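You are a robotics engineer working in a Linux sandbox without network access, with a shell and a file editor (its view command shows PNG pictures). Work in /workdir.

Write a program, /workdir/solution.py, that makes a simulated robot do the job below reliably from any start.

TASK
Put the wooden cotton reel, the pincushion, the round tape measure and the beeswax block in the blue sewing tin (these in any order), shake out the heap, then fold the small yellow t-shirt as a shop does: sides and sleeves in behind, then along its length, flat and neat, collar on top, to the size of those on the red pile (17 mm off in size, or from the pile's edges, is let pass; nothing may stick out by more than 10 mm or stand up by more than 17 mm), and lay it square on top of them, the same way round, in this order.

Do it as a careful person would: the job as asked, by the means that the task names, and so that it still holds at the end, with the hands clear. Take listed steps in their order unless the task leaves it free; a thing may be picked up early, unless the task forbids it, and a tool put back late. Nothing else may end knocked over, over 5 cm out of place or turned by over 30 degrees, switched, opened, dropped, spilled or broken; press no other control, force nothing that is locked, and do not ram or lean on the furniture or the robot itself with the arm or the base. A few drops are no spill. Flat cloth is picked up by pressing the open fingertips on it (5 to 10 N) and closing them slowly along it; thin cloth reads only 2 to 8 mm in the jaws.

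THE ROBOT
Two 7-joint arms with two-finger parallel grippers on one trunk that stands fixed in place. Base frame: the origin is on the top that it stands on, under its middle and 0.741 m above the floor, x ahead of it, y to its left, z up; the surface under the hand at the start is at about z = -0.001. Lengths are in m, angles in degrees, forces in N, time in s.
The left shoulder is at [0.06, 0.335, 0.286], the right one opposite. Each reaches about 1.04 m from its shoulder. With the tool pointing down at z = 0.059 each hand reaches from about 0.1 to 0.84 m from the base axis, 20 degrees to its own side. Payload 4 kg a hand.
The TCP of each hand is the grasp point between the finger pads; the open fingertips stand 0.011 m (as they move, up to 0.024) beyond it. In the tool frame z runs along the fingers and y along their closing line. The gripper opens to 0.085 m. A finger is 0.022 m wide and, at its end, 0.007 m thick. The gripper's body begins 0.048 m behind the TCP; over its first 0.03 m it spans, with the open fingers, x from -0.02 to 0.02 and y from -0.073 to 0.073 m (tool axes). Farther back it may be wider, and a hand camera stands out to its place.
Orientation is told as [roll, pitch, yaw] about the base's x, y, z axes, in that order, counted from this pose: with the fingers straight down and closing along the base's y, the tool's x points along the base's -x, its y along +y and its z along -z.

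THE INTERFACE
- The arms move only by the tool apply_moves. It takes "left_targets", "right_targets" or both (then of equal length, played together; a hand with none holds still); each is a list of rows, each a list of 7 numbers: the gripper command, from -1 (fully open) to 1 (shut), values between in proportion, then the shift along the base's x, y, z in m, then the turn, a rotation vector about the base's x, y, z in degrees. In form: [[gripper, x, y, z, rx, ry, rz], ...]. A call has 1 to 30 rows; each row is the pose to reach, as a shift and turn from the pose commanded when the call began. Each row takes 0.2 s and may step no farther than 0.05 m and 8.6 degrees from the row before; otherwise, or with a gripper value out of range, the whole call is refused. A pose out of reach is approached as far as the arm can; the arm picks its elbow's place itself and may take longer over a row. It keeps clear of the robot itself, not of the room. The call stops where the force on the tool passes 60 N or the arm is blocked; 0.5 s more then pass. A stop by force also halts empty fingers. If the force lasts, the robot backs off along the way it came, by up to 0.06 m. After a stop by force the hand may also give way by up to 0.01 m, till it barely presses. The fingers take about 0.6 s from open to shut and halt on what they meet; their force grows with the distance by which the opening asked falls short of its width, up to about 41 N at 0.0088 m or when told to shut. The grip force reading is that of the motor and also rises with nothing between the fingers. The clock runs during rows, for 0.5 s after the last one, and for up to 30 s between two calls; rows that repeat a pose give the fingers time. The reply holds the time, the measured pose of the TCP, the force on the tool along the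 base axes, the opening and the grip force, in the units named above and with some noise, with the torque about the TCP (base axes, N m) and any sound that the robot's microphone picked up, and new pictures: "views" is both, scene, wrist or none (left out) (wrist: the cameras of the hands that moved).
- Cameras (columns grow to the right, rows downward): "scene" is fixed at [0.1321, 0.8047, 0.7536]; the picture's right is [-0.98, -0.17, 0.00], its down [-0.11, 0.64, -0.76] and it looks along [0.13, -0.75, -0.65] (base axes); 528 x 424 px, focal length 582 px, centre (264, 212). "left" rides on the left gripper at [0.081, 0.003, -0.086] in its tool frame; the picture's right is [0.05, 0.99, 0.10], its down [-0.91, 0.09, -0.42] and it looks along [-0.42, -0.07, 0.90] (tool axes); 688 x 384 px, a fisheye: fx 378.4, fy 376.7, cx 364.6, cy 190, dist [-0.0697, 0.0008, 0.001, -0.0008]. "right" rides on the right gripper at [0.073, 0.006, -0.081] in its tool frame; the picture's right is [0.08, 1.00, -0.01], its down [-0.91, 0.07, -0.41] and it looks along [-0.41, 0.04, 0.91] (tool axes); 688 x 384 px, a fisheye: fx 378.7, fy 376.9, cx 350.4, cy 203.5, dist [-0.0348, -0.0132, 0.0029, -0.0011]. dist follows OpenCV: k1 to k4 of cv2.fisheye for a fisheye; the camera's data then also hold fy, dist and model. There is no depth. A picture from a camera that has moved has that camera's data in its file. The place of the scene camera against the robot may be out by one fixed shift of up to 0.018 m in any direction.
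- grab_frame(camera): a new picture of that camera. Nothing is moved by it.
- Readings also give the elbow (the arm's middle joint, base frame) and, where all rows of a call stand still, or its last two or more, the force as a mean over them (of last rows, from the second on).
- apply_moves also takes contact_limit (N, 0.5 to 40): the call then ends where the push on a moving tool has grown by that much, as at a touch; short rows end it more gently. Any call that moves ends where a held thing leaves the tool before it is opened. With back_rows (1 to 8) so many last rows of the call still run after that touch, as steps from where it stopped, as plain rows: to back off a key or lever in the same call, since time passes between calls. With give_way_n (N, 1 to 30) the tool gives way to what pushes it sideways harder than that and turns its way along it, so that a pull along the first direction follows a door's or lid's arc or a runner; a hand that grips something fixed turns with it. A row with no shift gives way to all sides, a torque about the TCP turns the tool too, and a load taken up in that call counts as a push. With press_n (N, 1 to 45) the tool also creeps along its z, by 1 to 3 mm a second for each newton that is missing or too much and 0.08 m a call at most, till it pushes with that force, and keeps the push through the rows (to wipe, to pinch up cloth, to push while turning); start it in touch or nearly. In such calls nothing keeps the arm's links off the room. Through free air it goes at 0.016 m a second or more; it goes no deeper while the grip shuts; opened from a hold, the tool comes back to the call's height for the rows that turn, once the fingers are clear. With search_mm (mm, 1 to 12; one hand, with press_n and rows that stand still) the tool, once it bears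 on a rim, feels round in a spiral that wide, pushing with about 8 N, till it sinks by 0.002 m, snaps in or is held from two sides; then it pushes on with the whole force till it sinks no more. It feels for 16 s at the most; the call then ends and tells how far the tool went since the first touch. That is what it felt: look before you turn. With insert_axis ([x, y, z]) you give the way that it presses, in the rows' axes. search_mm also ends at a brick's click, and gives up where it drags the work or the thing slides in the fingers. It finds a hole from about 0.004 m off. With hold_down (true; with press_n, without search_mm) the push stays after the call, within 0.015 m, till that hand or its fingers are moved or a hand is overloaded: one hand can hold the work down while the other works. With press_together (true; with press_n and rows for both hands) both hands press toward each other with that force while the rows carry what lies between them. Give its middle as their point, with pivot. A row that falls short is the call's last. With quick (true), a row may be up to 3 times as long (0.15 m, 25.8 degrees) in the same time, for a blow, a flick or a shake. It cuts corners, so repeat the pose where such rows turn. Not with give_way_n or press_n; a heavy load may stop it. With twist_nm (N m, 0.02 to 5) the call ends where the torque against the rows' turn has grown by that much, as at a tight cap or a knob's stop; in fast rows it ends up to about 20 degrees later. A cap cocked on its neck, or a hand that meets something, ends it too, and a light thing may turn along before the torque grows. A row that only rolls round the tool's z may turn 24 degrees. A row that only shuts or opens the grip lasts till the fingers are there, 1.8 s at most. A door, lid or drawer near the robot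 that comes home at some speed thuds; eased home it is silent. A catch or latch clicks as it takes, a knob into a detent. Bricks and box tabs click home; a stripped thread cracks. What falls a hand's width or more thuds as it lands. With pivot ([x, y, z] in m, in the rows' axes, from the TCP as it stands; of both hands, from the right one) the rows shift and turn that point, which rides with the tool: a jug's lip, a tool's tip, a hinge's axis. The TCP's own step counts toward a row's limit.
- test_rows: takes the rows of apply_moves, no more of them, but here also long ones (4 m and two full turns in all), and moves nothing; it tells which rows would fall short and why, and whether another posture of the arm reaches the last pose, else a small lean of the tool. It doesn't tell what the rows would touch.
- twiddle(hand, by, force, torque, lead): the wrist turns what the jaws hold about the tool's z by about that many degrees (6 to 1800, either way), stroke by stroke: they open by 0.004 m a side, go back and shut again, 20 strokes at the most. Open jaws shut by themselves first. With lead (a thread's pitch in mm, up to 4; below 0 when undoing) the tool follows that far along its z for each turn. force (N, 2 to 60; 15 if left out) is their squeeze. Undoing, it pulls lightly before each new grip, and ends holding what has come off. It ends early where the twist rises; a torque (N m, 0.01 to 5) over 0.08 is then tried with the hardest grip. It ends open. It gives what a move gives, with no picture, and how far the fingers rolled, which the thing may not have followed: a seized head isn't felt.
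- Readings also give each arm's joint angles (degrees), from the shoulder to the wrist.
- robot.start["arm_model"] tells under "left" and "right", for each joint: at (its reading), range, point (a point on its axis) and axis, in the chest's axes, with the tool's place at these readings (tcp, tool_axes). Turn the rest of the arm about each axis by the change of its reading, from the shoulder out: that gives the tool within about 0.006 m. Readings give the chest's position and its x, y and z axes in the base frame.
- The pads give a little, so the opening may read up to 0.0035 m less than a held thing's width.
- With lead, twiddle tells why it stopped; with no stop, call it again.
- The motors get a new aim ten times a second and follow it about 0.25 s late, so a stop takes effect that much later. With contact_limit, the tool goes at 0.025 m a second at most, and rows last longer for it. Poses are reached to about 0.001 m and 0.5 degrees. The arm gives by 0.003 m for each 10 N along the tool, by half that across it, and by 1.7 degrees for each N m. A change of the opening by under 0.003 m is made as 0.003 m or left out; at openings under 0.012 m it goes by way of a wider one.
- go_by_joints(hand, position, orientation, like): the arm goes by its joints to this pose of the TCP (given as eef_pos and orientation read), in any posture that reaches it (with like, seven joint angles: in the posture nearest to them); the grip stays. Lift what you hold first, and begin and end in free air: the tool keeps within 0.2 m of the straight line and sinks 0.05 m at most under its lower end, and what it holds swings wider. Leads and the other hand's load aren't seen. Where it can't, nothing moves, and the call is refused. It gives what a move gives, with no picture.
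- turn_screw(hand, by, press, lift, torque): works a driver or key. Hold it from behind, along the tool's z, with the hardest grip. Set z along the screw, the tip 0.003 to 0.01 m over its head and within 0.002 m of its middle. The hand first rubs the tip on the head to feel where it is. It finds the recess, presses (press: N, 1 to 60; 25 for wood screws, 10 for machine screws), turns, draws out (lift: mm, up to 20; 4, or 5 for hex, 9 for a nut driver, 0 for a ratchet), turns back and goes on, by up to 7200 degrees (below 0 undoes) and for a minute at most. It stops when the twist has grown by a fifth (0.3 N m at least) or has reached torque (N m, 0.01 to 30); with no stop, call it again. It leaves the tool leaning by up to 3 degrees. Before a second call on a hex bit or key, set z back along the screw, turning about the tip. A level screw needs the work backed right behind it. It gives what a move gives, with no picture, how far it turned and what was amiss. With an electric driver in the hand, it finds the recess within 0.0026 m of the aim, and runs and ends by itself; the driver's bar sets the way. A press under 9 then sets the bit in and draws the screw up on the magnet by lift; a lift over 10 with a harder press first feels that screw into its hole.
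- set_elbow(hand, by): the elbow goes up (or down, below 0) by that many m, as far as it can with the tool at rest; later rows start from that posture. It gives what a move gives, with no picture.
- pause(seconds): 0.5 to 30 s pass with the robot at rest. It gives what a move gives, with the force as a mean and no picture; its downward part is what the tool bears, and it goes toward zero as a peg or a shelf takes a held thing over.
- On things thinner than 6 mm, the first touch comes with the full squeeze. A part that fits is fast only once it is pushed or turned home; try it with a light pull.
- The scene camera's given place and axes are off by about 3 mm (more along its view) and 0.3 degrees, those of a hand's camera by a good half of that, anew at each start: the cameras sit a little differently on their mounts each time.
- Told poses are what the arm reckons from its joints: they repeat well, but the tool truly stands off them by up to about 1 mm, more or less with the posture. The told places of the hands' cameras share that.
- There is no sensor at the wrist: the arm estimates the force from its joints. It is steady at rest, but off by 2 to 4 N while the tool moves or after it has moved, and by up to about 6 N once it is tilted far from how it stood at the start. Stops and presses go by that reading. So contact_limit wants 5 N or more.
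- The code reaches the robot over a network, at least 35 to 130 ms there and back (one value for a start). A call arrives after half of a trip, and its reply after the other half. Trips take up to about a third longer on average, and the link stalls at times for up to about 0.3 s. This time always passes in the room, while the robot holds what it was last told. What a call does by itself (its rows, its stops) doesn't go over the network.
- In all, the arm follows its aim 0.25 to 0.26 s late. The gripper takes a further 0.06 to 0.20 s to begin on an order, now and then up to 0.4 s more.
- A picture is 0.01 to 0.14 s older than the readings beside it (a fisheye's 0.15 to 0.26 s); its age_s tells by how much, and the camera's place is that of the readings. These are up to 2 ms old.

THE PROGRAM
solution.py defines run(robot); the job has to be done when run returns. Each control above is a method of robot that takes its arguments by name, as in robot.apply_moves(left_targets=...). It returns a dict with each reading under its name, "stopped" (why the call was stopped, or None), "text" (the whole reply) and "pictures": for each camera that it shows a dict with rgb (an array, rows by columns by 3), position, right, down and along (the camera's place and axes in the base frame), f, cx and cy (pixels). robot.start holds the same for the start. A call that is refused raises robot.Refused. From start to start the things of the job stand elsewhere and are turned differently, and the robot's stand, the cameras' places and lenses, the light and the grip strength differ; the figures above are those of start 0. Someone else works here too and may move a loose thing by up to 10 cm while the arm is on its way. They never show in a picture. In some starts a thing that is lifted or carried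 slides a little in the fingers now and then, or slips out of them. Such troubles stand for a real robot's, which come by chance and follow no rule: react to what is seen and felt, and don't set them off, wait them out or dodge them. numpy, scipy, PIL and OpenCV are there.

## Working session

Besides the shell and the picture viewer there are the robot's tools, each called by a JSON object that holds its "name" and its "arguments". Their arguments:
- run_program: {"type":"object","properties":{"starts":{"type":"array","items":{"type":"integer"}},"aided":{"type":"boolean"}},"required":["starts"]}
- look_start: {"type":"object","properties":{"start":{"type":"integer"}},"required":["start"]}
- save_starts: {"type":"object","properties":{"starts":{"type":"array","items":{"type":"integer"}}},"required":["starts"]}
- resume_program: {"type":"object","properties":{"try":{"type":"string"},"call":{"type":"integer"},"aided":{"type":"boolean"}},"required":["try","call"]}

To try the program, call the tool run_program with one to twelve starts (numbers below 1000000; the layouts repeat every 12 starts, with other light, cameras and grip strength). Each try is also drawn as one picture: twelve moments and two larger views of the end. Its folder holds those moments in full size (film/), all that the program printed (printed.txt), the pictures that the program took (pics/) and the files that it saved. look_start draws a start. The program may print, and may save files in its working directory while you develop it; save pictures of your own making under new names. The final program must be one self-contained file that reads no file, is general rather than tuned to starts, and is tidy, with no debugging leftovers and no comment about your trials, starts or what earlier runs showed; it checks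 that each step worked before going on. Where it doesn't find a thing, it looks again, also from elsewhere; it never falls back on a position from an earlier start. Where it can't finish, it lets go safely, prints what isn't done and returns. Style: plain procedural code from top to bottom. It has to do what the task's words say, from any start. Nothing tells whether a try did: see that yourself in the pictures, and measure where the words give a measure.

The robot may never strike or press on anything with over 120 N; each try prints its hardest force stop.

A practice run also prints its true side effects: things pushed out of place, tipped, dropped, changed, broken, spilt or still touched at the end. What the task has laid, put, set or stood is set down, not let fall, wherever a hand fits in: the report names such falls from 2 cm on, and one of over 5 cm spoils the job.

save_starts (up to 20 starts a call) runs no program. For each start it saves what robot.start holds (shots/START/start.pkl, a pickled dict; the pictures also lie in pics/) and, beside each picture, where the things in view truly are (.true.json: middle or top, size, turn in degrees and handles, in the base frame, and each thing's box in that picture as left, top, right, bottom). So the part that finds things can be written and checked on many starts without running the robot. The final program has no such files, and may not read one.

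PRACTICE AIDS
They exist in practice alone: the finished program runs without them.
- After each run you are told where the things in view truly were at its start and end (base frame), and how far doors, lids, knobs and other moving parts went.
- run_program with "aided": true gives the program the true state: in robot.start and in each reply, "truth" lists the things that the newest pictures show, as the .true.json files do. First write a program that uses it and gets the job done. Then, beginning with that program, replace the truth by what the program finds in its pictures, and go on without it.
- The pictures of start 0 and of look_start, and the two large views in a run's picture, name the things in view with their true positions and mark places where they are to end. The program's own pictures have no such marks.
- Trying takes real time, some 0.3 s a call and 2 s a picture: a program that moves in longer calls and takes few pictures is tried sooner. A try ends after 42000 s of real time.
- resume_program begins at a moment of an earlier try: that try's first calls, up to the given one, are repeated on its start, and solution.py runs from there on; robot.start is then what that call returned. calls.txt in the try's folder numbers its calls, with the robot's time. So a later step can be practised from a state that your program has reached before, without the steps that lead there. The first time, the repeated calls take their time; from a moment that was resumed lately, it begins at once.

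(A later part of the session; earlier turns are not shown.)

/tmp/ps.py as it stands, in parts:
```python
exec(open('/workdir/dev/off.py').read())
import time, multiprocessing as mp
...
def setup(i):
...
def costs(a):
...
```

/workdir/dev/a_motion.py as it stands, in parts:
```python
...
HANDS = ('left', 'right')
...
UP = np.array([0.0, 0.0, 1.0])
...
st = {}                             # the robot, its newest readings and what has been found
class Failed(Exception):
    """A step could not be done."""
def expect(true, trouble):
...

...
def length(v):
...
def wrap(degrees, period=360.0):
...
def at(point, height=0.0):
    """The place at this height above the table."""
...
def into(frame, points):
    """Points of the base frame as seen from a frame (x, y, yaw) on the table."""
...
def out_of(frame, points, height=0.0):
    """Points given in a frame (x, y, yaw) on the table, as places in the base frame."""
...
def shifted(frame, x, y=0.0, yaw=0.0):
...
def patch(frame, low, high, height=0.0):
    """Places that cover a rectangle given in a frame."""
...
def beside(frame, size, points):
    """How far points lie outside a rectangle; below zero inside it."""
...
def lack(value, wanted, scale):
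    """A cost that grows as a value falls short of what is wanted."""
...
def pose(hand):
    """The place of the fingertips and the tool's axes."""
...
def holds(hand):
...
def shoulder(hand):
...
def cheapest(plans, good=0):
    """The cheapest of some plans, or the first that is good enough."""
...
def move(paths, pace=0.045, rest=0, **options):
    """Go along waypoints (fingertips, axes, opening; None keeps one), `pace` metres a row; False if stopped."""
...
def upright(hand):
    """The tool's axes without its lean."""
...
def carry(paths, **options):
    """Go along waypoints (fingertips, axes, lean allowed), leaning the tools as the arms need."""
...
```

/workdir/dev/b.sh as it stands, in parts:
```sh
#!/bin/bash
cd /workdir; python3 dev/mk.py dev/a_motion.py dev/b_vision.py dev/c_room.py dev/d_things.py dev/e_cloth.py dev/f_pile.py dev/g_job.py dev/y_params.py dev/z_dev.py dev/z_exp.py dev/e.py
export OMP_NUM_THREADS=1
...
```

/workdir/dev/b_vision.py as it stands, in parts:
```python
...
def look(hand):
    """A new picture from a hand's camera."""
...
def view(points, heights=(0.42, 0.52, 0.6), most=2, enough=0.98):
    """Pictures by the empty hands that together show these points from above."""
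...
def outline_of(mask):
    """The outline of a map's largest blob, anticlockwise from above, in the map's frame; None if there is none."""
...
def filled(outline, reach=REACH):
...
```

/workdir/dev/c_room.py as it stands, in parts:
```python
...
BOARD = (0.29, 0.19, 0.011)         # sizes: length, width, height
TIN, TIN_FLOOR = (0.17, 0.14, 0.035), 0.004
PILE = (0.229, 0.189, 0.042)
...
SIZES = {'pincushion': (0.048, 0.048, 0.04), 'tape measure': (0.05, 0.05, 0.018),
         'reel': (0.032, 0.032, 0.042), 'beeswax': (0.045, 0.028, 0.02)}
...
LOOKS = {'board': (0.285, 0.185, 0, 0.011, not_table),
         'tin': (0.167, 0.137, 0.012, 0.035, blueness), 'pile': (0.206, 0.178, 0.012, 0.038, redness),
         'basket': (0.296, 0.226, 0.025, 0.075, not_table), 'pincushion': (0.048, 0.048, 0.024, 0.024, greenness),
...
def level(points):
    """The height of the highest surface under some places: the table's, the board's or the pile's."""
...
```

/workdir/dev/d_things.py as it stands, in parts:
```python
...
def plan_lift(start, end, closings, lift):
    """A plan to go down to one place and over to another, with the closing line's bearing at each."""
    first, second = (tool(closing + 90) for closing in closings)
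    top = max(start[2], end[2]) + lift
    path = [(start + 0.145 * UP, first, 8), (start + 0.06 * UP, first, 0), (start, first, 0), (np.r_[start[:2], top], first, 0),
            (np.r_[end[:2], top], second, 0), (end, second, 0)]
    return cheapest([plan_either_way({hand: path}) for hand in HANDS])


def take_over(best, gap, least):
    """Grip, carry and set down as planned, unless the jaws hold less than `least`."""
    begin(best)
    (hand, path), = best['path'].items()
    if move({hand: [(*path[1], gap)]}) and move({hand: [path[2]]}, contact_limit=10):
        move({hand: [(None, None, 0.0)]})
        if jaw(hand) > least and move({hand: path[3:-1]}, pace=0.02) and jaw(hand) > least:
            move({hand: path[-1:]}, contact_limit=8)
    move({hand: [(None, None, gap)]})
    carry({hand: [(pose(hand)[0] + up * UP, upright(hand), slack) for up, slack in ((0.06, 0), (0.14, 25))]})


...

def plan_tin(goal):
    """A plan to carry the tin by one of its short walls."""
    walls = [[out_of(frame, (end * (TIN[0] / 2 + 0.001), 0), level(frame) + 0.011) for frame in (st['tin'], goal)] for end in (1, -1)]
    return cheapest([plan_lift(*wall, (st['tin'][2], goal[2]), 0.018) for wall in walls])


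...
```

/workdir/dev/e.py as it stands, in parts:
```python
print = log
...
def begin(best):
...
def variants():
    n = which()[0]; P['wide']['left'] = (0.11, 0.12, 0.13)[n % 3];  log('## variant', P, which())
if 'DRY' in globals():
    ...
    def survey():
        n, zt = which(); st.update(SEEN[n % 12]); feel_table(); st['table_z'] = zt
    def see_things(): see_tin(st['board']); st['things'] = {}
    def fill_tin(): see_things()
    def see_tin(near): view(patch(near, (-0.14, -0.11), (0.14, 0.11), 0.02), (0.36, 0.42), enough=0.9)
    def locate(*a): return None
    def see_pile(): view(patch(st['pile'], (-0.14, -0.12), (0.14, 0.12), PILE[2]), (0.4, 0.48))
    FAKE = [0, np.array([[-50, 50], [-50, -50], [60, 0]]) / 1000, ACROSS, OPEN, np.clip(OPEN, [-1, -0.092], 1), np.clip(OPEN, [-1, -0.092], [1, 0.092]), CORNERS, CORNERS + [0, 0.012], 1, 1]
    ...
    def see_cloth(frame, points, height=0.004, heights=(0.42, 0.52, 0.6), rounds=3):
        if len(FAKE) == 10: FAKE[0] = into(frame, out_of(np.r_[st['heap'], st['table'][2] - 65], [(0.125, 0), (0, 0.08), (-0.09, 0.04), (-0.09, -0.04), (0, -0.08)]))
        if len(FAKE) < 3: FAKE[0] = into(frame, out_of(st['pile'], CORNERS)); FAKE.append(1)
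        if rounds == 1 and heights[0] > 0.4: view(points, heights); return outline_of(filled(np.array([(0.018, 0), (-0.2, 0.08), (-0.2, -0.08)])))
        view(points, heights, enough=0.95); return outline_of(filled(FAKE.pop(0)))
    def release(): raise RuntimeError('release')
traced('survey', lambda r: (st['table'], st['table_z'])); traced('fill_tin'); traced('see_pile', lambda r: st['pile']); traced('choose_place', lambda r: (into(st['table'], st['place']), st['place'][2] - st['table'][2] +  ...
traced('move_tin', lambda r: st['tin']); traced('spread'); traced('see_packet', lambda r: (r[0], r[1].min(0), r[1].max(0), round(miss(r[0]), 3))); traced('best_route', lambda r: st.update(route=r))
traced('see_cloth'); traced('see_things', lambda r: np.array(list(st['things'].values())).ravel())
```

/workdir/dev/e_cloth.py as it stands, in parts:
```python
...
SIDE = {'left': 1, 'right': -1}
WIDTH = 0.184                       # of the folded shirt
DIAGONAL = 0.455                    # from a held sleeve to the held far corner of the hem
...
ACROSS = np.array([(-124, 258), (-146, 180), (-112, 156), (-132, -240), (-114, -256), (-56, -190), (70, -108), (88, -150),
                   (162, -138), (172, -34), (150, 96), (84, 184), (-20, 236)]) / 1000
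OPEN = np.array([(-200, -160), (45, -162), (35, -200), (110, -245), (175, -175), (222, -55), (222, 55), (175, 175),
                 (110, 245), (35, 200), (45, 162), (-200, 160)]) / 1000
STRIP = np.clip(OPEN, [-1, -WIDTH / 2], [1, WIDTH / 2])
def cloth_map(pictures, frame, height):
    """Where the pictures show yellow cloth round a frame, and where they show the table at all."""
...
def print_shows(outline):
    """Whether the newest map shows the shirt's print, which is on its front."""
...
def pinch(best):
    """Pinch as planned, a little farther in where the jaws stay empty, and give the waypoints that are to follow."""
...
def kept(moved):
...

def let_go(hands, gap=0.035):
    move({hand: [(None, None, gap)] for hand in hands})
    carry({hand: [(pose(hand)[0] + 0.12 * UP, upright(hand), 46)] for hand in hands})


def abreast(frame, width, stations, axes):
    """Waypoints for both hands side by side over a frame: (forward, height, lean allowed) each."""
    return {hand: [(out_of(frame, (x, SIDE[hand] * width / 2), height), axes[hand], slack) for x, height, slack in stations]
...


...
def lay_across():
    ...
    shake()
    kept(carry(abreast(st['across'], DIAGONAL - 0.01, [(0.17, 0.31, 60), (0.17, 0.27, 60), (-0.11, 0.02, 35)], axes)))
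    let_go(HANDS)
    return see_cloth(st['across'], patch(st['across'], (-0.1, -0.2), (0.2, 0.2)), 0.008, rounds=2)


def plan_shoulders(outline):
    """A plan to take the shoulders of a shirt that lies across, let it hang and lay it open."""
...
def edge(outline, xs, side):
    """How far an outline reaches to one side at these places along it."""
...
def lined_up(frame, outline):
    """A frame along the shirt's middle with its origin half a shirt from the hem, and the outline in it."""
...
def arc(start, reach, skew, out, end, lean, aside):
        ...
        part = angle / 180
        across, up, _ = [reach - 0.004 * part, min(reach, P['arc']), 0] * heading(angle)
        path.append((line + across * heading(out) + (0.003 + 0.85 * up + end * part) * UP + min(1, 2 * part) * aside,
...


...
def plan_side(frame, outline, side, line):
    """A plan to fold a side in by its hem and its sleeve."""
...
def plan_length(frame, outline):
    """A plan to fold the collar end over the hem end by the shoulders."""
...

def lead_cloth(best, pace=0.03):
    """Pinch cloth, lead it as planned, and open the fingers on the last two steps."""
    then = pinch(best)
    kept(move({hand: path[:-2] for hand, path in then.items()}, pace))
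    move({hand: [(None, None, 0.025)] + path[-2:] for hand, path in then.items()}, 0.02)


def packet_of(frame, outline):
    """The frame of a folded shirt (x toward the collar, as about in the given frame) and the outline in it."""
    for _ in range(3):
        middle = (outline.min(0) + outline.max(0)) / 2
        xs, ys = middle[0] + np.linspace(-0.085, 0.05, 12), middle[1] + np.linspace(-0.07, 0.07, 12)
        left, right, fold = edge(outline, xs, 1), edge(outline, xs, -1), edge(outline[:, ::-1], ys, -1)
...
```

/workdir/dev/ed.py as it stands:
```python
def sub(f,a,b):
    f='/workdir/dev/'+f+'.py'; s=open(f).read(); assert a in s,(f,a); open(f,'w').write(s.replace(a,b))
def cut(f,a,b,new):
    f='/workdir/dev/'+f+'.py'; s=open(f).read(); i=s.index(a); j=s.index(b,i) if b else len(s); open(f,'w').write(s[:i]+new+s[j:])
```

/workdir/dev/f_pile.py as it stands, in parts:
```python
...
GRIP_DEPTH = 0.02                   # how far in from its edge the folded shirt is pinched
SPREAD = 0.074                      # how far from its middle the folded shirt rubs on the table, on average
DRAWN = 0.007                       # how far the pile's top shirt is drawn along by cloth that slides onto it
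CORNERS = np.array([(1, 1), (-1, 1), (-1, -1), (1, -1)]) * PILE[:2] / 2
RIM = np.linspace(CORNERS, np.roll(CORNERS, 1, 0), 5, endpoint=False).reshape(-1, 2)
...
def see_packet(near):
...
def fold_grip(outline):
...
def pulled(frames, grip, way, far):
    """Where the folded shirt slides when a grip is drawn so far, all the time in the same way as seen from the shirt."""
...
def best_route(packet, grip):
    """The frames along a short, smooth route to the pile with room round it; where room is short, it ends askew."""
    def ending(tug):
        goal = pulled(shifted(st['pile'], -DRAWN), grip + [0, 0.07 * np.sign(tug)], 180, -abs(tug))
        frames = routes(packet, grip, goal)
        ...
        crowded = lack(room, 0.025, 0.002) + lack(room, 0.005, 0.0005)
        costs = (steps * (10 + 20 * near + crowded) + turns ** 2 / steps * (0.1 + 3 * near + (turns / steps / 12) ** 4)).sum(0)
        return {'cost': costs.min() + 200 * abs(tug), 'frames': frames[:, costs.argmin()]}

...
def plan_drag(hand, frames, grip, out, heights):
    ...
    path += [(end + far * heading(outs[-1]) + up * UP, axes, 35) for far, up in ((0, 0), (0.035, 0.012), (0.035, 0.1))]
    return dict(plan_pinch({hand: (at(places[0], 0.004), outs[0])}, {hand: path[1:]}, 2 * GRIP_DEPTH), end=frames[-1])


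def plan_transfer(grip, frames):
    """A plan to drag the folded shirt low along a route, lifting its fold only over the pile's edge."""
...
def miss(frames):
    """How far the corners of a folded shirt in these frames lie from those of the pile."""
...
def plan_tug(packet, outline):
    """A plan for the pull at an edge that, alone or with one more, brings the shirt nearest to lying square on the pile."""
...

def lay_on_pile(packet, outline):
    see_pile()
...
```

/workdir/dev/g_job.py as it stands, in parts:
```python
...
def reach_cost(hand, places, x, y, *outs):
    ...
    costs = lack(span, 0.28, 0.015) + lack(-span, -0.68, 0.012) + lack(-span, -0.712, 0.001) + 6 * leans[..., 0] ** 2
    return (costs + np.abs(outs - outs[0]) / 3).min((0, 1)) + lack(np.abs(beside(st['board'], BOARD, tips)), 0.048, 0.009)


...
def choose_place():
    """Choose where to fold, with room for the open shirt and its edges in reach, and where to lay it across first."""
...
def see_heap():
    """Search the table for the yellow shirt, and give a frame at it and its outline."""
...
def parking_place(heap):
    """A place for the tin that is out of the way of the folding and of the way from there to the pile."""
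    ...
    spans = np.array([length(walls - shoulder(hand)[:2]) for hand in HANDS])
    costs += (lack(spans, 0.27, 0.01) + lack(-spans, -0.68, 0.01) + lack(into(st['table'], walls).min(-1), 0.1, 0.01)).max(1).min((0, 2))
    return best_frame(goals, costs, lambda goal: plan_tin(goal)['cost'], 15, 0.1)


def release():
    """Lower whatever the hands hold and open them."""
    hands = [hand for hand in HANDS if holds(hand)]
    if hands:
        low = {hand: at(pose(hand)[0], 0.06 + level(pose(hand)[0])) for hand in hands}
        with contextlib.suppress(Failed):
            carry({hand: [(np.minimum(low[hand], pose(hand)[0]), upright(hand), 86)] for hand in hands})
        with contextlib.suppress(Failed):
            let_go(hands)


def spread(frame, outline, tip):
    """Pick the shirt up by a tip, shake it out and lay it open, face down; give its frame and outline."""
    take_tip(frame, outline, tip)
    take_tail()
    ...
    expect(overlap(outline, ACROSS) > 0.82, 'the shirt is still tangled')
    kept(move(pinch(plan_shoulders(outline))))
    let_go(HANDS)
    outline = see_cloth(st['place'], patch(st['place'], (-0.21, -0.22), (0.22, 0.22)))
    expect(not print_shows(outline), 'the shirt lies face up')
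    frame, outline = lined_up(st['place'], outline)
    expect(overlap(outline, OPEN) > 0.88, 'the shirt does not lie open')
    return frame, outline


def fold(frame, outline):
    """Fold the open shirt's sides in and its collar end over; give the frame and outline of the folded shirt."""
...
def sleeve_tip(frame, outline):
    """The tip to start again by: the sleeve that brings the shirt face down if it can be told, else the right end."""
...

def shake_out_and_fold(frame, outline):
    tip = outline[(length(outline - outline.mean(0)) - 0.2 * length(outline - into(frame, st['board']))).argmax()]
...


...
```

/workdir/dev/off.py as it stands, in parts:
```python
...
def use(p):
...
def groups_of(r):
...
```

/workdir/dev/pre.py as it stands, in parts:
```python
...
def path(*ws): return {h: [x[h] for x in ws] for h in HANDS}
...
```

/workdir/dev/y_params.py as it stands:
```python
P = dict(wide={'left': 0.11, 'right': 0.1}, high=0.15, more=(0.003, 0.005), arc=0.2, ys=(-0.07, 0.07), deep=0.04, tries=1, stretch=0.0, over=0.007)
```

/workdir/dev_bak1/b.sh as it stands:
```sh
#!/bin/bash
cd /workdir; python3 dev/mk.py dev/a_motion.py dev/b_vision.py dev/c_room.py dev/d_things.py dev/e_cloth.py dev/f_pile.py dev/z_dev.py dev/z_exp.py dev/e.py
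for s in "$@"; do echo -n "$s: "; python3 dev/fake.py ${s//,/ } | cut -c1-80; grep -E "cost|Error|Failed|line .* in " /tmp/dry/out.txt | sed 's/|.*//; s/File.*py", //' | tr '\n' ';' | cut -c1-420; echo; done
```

View /workdir/pics/a.png

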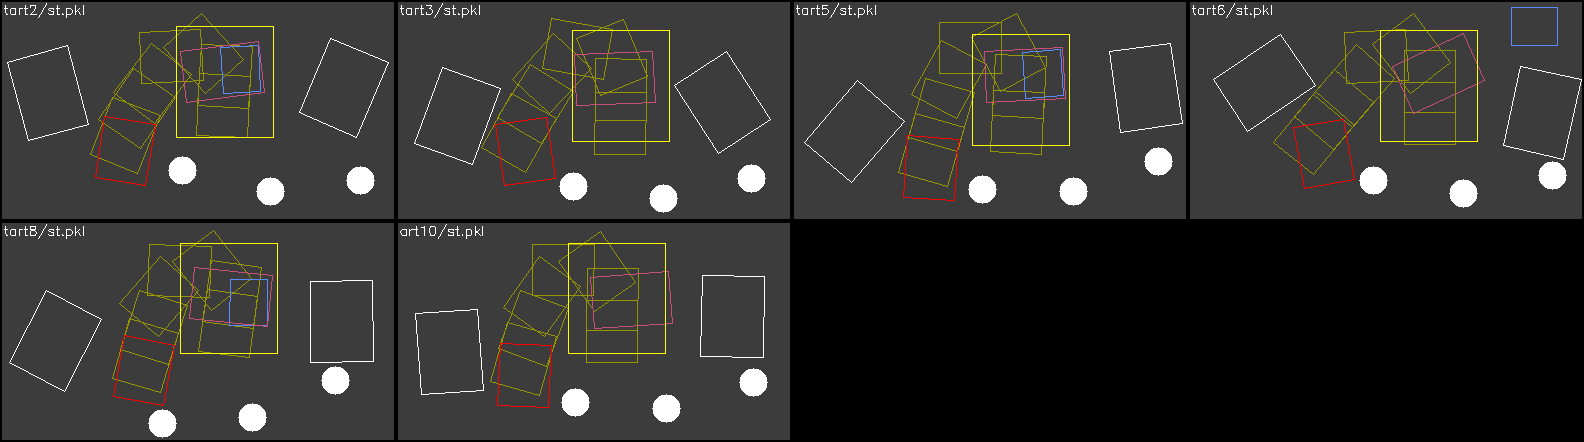

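```bash
cd /workdir && python3 - <<'E'
exec(open('dev/ed.py').read())
sub('c_room',"'tin': (0.167, 0.137, 0.012, 0.035, blueness)","'tin': (0.167, 0.137, 0.012, 0.033, blueness)")
sub('d_things',"[(start + 0.145 * UP, first, 8), (start + 0.06 * UP, first, 0)","[(start + 0.145 * UP, first, 16), (start + 0.06 * UP, first, 8)")
cut('d_things',"def plan_tin(goal):",None,'''def plan_tin(start, goal):
    """A plan to carry the tin by one of its short walls."""
    walls = [[out_of(frame, (end * (TIN[0] / 2 + 0.001), 0), level(frame) + 0.011) for frame in (start, goal)] for end in (1, -1)]
    return cheapest([plan_lift(*wall, (start[2], goal[2]), 0.018) for wall in walls])


def move_tin(goal):
    st['boxes'].pop('tin', None)
    for _ in range(5):
        best = plan_tin(st['tin'], goal)
        begin(best)
        if place_tin([look(*best['path'])], st['tin'], 0.015):
            take_over(plan_tin(st['tin'], goal), 0.024, -1)
            see_tin(goal)
        else:
            see_tin(st['tin'])
        if length(st['tin'][:2] - goal[:2]) < 0.015 and abs(st['tin'][2] - goal[2]) < 10:
            st['boxes']['tin'] = (st['tin'], (*TIN[:2], level(st['tin']) + TIN_FLOOR + SIZES['reel'][2]))
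            return
    raise Failed('the tin does not get to its place')
''')
cut('d_things',"def see_tin(near):","def see_things",'''def place_tin(pictures, near, reach):
    """Note where the pictures show the tin; False if they don't."""
    frame = locate(pictures, 'tin', near, reach)
    if frame is not None:
        st['tin'] = np.r_[frame[:2], st['tin'][2] + wrap(frame[2] - st['tin'][2], 180)]
    return frame is not None


def see_tin(near):
    """Look at the tin, searching more widely if need be, and give the pictures."""
    for reach, heights in ((0.14, (0.36, 0.42)), (0.3, (0.45, 0.55)), (0.6, (0.55, 0.62))):
        pictures = view(patch(near, (-reach, -0.8 * reach), (reach, 0.8 * reach), 0.02), heights, enough=0.9)
        if place_tin(pictures, near, reach + 0.06):
            return pictures
    raise Failed('the tin is not to be seen')


''')
sub('g_job',"lambda goal: plan_tin(goal)['cost'], 15, 0.1)","lambda goal: 2 * plan_tin(home, goal)['cost'] + 2 * plan_tin(goal, home)['cost'], 30, 0.1)")
sub('g_job',"lack(-spans, -0.68, 0.01)","lack(-spans, -0.66, 0.01)")
sub('f_pile',"SPREAD = 0.074 ","SPREAD = 0.064 ")
sub('f_pile',"DRAWN = 0.007                       # how far the pile's top shirt is drawn along by cloth that slides onto it\n","")
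sub('f_pile',"pulled(shifted(st['pile'], -DRAWN), grip","pulled(st['pile'], grip")
sub('f_pile',"(0.1 + 3 * near + ","(0.1 + 8 * near + ")
sub('f_pile',"2 * GRIP_DEPTH), end=frames[-1])","2 * GRIP_DEPTH), frames=frames, grips=places)")
cut('f_pile',"def lay_on_pile",None,'''def edges_off(packet, outline):
    """How far each of the folded shirt's four edges lies out beyond the pile's."""
    points = into(st['pile'], out_of(packet, outline))
    return np.r_[points.max(0), -points.min(0)] - np.tile(PILE[:2], 2) / 2


def lay_on_pile(packet, outline):
    """Draw the folded shirt onto the pile and tug it square."""
    see_pile()
    for allowed in np.linspace(0.007, 0.013, 8):
        if beside(st['pile'], PILE, packet) > 0:
            best = plan_transfer(fold_grip(outline), best_route(packet, fold_grip(outline)))
        else:
            best = plan_tug(packet, outline)
        end = lead_cloth(best, 0.025)
        packet, outline = see_packet(best['frames'][length(best['grips'] - end[:2]).argmin()])
        if miss(packet) < allowed and np.abs(edges_off(packet, outline)).max() < allowed + 0.002:
            return
    raise Failed('the shirt does not come to lie square on the pile')
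''')
cut('e_cloth',"def lead_cloth","def packet_of",'''def lead_cloth(best, pace=0.03):
    """Pinch cloth, lead it as planned and open the fingers on the last two steps; give the place that it got to."""
    then = pinch(best)
    arrived = move({hand: path[:-2] for hand, path in then.items()}, pace)
    end = np.mean([pose(hand)[0] for hand in then], 0)
    if arrived:
        move({hand: [(None, None, 0.025)] + path[-2:] for hand, path in then.items()}, 0.02)
    release()
    return end


''')
s=open('dev/g_job.py').read(); i=s.index('def release():'); j=s.index('def spread('); rel=s[i:j]; open('dev/g_job.py','w').write(s[:i]+s[j:])
sub('e_cloth',"def abreast(",rel+"def abreast(")
sub('g_job',"    kept(move(pinch(plan_shoulders(outline))))\n    let_go(HANDS)\n","    expect(not print_shows(outline), 'the shirt lies face up')\n    move(pinch(plan_shoulders(outline)))\n    release()\n")
sub('e_cloth',"""    kept(carry(abreast(st['across'], DIAGONAL - 0.01, [(0.17, 0.31, 60), (0.17, 0.27, 60), (-0.11, 0.02, 35)], axes)))
    let_go(HANDS)""","""    carry(abreast(st['across'], DIAGONAL - 0.01, [(0.17, 0.31, 60), (0.17, 0.27, 60), (-0.11, 0.02, 35)], axes))
    release()""")
cut('e_cloth',"def let_go(","def abreast(",'''def release():
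    """Lower whatever the hands hold, open them and go clear."""
    hands = [hand for hand in HANDS if holds(hand)]
    low = {hand: at(pose(hand)[0], level(pose(hand)[0]) + 0.05) for hand in hands}
    if any(pose(hand)[0][2] > low[hand][2] for hand in hands):
        with contextlib.suppress(Failed):
            carry({hand: [(np.minimum(low[hand], pose(hand)[0]), upright(hand), 86)] for hand in hands})
    if hands:
        with contextlib.suppress(Failed):
            move({hand: [(None, None, 0.035)] for hand in hands})
            carry({hand: [(pose(hand)[0] + 0.12 * UP, upright(hand), 46)] for hand in hands})


''')
cut('g_job',"def shake_out_and_fold",None,'''def put_shirt_away(frame, outline):
    tip = outline[(length(outline - outline.mean(0)) - 0.2 * length(outline - into(frame, st['board']))).argmax()]
    for _ in range(P['tries']):
        try:
            return lay_on_pile(*fold(*spread(frame, outline, tip)))
        except Failed as trouble:
            print('Starting again with the shirt:', trouble)
            release()
            frame, outline = see_heap()
            tip = sleeve_tip(frame, outline)
    raise Failed('the shirt could not be folded')


def job():
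    survey()
    fill_tin()
    home = st['tin']
    see_pile()
    choose_place()
    frame, outline = see_heap()
    move_tin(parking_place((shifted(frame, *(outline.min(0) + outline.max(0)) / 2), np.ptp(outline, axis=0))))
    put_shirt_away(frame, outline)
    move_tin(home)
    fill_tin()
''')
sub('e_cloth',"WIDTH = 0.184 ","WIDTH = 0.178 ")
sub('e',"    def locate(*a): return None\n","    def place_tin(*a): return True\n")
sub('e',"    def see_tin(near): view(","    def see_tin(near): st['tin'] = near if near is not st['board'] else st['tin']; view(")
sub('e',"    def release(): raise RuntimeError('release')\n","")
sub('e',"        if rounds == 1 and heights[0] > 0.4: view(points, heights); return outline_of(filled(np.array([(0.018, 0), (-0.2, 0.08), (-0.2, -0.08)])))\n","")
sub('e',"P['wide']['left'] = (0.11, 0.12, 0.13)[n % 3]; ","P.update([dict(stretch=0.004), dict(stretch=0.008), dict(stretch=0.004, arc=0.1), dict(stretch=0.004, ys=(-0.058, 0.058))][n % 4]); ")
sub('e',"round(miss(r[0]), 3))","round(miss(r[0]), 3), edges_off(*r))")
sub('e_cloth',"min(reach, P['arc'])","min(reach, P['arc'] if reach > 0.16 else 1)")
open('dev/y_params.py','w').write("P = dict(wide={'left': 0.12, 'right': 0.1}, high=0.15, more=(0.003, 0.005), arc=0.2, ys=(-0.068, 0.068), deep=0.04, tries=3, stretch=0.0, over=0.007)\n")
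E
time dev/b.sh 0 1 2 3 4 5 6 7 8 9 10 11
```

```text
0:  t 298.6 
1:  t 290.8 
2:  t 336.0 
3:  t 307.6 
4:  t 323.6 
5:  t 306.0 
6:  t 269.4 
7:  t 269.5 cost 1030 fold;Starting again with the shirt: the arms do not reach;Starting again with the shirt: the shirt is still tangled;cost 2047 spread;Starting again with the shirt: the arms do not reach; run; main; job; put_shirt_away;Failed: the shirt could not be folded;

8:  t 303.0 
9:  t 315.0 
10:  t 54.9  run; main; job; g; move_tin; take_over; carry; move; check_rows;Failed: the left arm does not reach;

11:  t 370.6 
real	2m23.357s
user	4m11.207s
sys	0m10.423s
```

```bash
cd /workdir && grep -A6 "^cost 1030" /tmp/dry7/out.txt | cut -c1-200; grep -B8 "^Traceback" /tmp/dry10/out.txt | head -3 | cut -c1-200;  grep -E "^\[(2[0-9]|3[0-3])\] (apply|go)" /tmp/dry10/out.txt | cut -c1-200
```

```text
cost 1030 fold
why l2/11 s 1020 room -0.012 other 0.059 joint 6 miss 0.000 [ -8  36  -5 139 -20  19 -16] [ 0.26   0.29  -0.006]
goal {'right': (array([ 87.314,  28.547,   0.   , 101.26 ,  -2.161,  57.996, -12.041]), array([0.067, 0.068, 0.124])), 'left': (array([ -4.134,  11.728,   0.   , 131.986, -11.854,  50.132, -26.145]), 
Starting again with the shirt: the arms do not reach
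[77] go_by 0s t 207.7 +4.0 cpu 4.4 | r [ 0.226 -0.067  0.399] lean 7 gap 0.025 F [0.0, 0.0, 0.0] q [55, -5, 0, 91, -3, 88, -17]
[78] snap#12 right  top 0.105 open 0.21 own [[0.237, -0.208, -0.004], [0.174, -0.169, -0.004], [0.196, -0.05, -0.005], [0.167, -0.257, -0.005]] neck [0.117, -0.091, 0.0]
## see_cloth call 78 
[18] apply 0s t 43.4 +3.9 | l [0.669 0.725 0.036] lean 0 gap 0.003 F [0.0, 0.0, 0.0] q [-33, 78, -4, 14, 4, 89, -51]
[19] apply 0s t 44.3 +0.9 | l [0.668 0.724 0.007] lean 0 gap 0.003 F [0.0, 0.0, 0.0] q [-34, 78, -4, 18, 4, 84, -51]
[20] apply 0s t 45.2 +0.9 | l [0.668 0.724 0.007] lean 0 gap 0.024 F [0.0, 0.0, 0.0] q [-34, 78, -4, 18, 4, 84, -51]
[20] apply 0s t 45.2 +0.9 | l [0.668 0.724 0.007] lean 0 gap 0.024 F [0.0, 0.0, 0.0] q [-34, 78, -4, 18, 4, 84, -51]
[21] go_by 0s t 49.2 +4.0 | l [0.555 0.515 0.238] lean 19 gap 0.024 F [0.0, 0.0, 0.0] q [-12, 44, 0, 52, 13, 98, -79]
[22] go_by 0s t 53.2 +4.0 | l [0.176 0.385 0.364] lean 27 gap 0.024 F [0.0, 0.0, 0.0] q [37, -22, 0, 115, 21, 105, -119]
[24] apply 0s t 54.9 +1.7 | l [0.275 0.376 0.357] lean 27 gap 0.024 F [0.0, 0.0, 0.0] q [36, -9, 9, 108, 25, 95, -112]
```

```bash
cd /workdir && python3 dev/plot.py /tmp/dry{0,1,2,3,4,5,6,7,8,9,10,11}/st.pkl; grep "choose_place" /tmp/dry7/out.txt /tmp/dry11/out.txt
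```

```text
/tmp/dry7/out.txt:## choose_place call 15 (array([0.64 , 0.295]), np.float64(0.0), array([ 0.04, -0.02]))
/tmp/dry11/out.txt:## choose_place call 12 (array([0.58 , 0.295]), np.float64(-10.0), array([0.053, 0.04 ]))
```

View /workdir/pics/a.png

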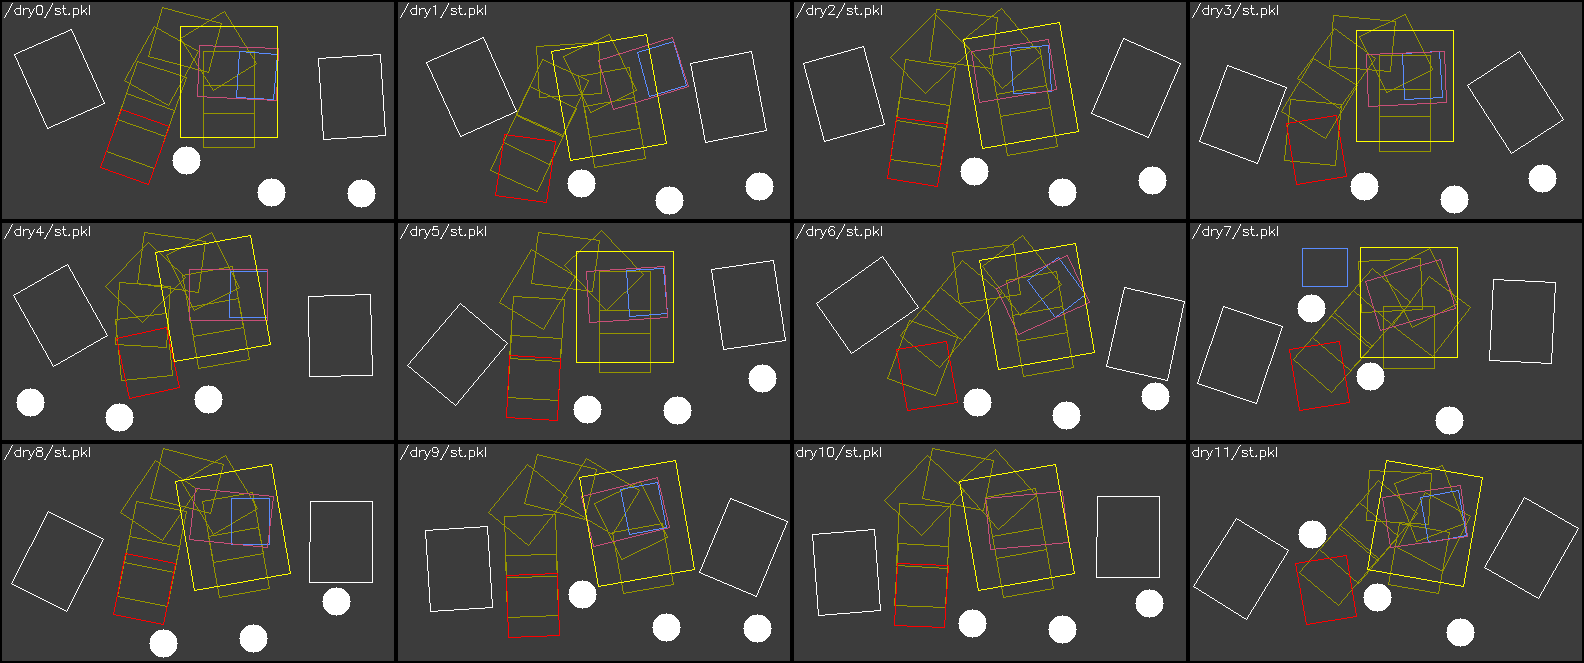

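```bash
cd /workdir && python3 - <<'E'
exec(open('dev/ed.py').read())
sub('g_job',"""    return (costs + np.abs(outs - outs[0]) / 3).min((0, 1)) + lack(np.abs(beside(st['board'], BOARD, tips)), 0.048, 0.009)
""","""    costs += np.abs(outs - outs[0]) / 3 + lack(length(tips[:, :2] - shoulder(hand)[:2]), 0.27, 0.008)
    return costs.min((0, 1)) + lack(np.abs(beside(st['board'], BOARD, tips)), 0.048, 0.009)
""")
sub('d_things',"for up, slack in ((0.06, 0), (0.14, 25))","for up, slack in ((0.06, 8), (0.14, 25))")
sub('g_job',"(lack(spans, 0.27, 0.01) + lack(-spans, -0.66, 0.01)","(lack(spans, 0.25, 0.01) + lack(-spans, -0.66, 0.005)")
E
cat > /tmp/b.py <<'E'
exec(open('/workdir/dev/off.py').read())
for r in ['030.%d'%i for i in (2,3,5,6,8,9,10)]:
    gs=groups_of(r); out=[]
    ps=gs[3]; use(ps[-1]); f,o=lined_up(st['place'],outline_of(cloth_map(ps,st['place'],0.004)[0]))
    print(r,into(st['place'],f),round(f[2]-st['place'][2],1),o.max(0),o.min(0),end='')
    if len(gs)>5:
        o=outline_of(cloth_map(gs[5],f,0.01)[0]); xs=np.linspace(-0.18,0.18,7); print(o[:,0].max().round(3),(edge(o,xs,1)*1000).round(),(edge(o,xs,-1)*1000).round())
    else: print()
E
python3 /tmp/b.py
cat > /tmp/a.py <<'E'
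__name__='x'; exec(open('/tmp/ps.py').read())
for i in map(int,sys.argv[1:]):
    setup(i); choose_place(); p=st['place']; b=plan_shoulders(outline_of(filled(ACROSS)))
    print(i,into(st['table'],p),p[2]-st['table'][2]+90,into(p,st['across']),'sh',round(b['cost']),end=' ')
    for d in ((0,0,0),(0.015,0.02,3),(0.015,-0.02,-3),(-0.015,0.02,-3),(-0.015,-0.02,3)):
        f=shifted(p,*d); print([round(plan_side(f,outline_of(filled(OPEN)),s,s*WIDTH/2)['cost']) for s in (-1,1)]+[round(plan_length(f,outline_of(filled(STRIP)))['cost'])],end='')
    print()
E
export OMP_NUM_THREADS=1; time (python3 /tmp/a.py 4 7 0 1 2 > /tmp/o1 &  python3 /tmp/a.py 9 11 3 5 6 8 10 > /tmp/o2; wait); cat /tmp/o1 /tmp/o2
```

```text
030.2 [ 0.015 -0.002] -4.1 [0.228 0.239] [-0.205 -0.251]0.226 [88. 90. 98. 96. 96. 98. 86.] [-94. -88. -90.  12.  20. -66. -76.]
030.3 [0.004 0.005] 2.3 [0.236 0.218] [-0.209 -0.263]0.222 [86. 88. 90. 88. 88. 90. 88.] [ -90.  -90.  -96.  -94.  -96. -100.  -86.]
030.5 [ 0.02  -0.009] -4.2 [0.213 0.238] [-0.205 -0.24 ]0.222 [120. 112. 114. 108. 106. 108.  98.] [-88. -88. -88.  -6.   4. -20. -74.]
030.6 [ 0.002 -0.005] -0.1 [0.226 0.238] [-0.204 -0.246]0.222 [ 88.  88.  96. 100.  94.  96.  86.] [-90. -90. -90. -92. -92. -94. -94.]
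030.8 [ 0.011 -0.004] -5.8 [0.223 0.245] [-0.207 -0.245]0.226 [90. 92. 90. 88. 88. 88. 88.] [ -96. -100.   -4.    2.  -16.  -96.  -86.]
030.9 [ 0.02  -0.018] 4.7 [0.194 0.221] [-0.206 -0.23 ]
030.10 [ 0.001 -0.005] -2.3 [0.227 0.236] [-0.211 -0.247]0.232 [110. 112. 110. 108. 108. 106. 104.] [-88. -86. -82. -82. -82. -80. -76.]
4 [0.67 0.28] 10.0 [0.053 0.01 ] sh 10 [25, 17, 14][15, 16, 25][13, 9, 30][64, 23, 11][3040, 29, 12]
7 [0.595 0.295] 10.0 [-0.013  0.04 ] sh 26 [5, 16, 20][5, 10, 16][9, 9, 22][4, 33, 13][13, 16, 19]
0 [0.61  0.295] 0.0 [ 0.027 -0.02 ] sh 5 [17, 9, 13][2, 42, 20][14, 5, 14][19, 2073, 19][15, 4, 14]
1 [0.67  0.355] 10.0 [ 0.04 -0.03] sh 7 [17, 10, 14][2, 43, 16][14, 2, 11][19, 2024, 19][16, 4, 14]
2 [0.61 0.31] 10.0 [0.04 0.01] sh 6 [13, 3, 10][13, 3, 13][10, 2, 9][13, 3, 13][14, 2, 11]
9 [0.565 0.295] 10.0 [0.027 0.03 ] sh 12 [3, 4, 10][2, 4, 22][6, 2, 19][3, 17, 13][15, 4, 17]
11 [0.58  0.295] -10.0 [0.053 0.04 ] sh 9 [5, 3, 17][4, 3, 22][14, 3, 19][6, 4, 1031][15, 5, 22]
3 [0.655 0.31 ] 0.0 [0.053 0.03 ] sh 3 [8, 3, 7][10, 2, 7][7, 2, 7][10, 9, 9][8, 3, 7]
5 [0.61 0.31] 0.0 [0.027 0.   ] sh 1 [7, 3, 8][7, 2, 7][19, 2, 7][7, 3, 9][10, 3, 8]
6 [0.55 0.31] 10.0 [0.027 0.03 ] sh 2 [6, 2, 7][7, 2, 7][5, 2, 7][7, 2, 8][7, 2, 7]
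8 [0.595 0.31 ] 10.0 [0.08 0.01] sh 6 [2, 4, 5][3, 3, 5][2, 4, 5][3, 4, 7][5, 4, 8]
10 [0.625 0.31 ] 10.0 [0.053 0.   ] sh 2 [7, 3, 8][8, 3, 8][6, 2, 8][8, 2, 11][7, 2, 8]
real	3m10.022s
user	5m8.716s
sys	0m0.286s
```

```bash
cd /workdir && dev/b.sh 0 1 2 3 4 5 6 7 8 9 10 11; grep -h "## move_tin" /tmp/dry10/out.txt
```

```text
0:  t 298.6 
1:  t 290.8 
2:  t 336.0 
3:  t 307.6 
4:  t 323.6 
5:  t 306.0 
6:  t 269.4 
7:  t 367.4 
8:  t 303.0 
9:  t 315.0 
10:  t 288.4 
11:  t 370.6 
## move_tin call 23 [  0.583   0.734 173.5  ]
## move_tin call 109 [  0.407   0.015 177.26 ]
```

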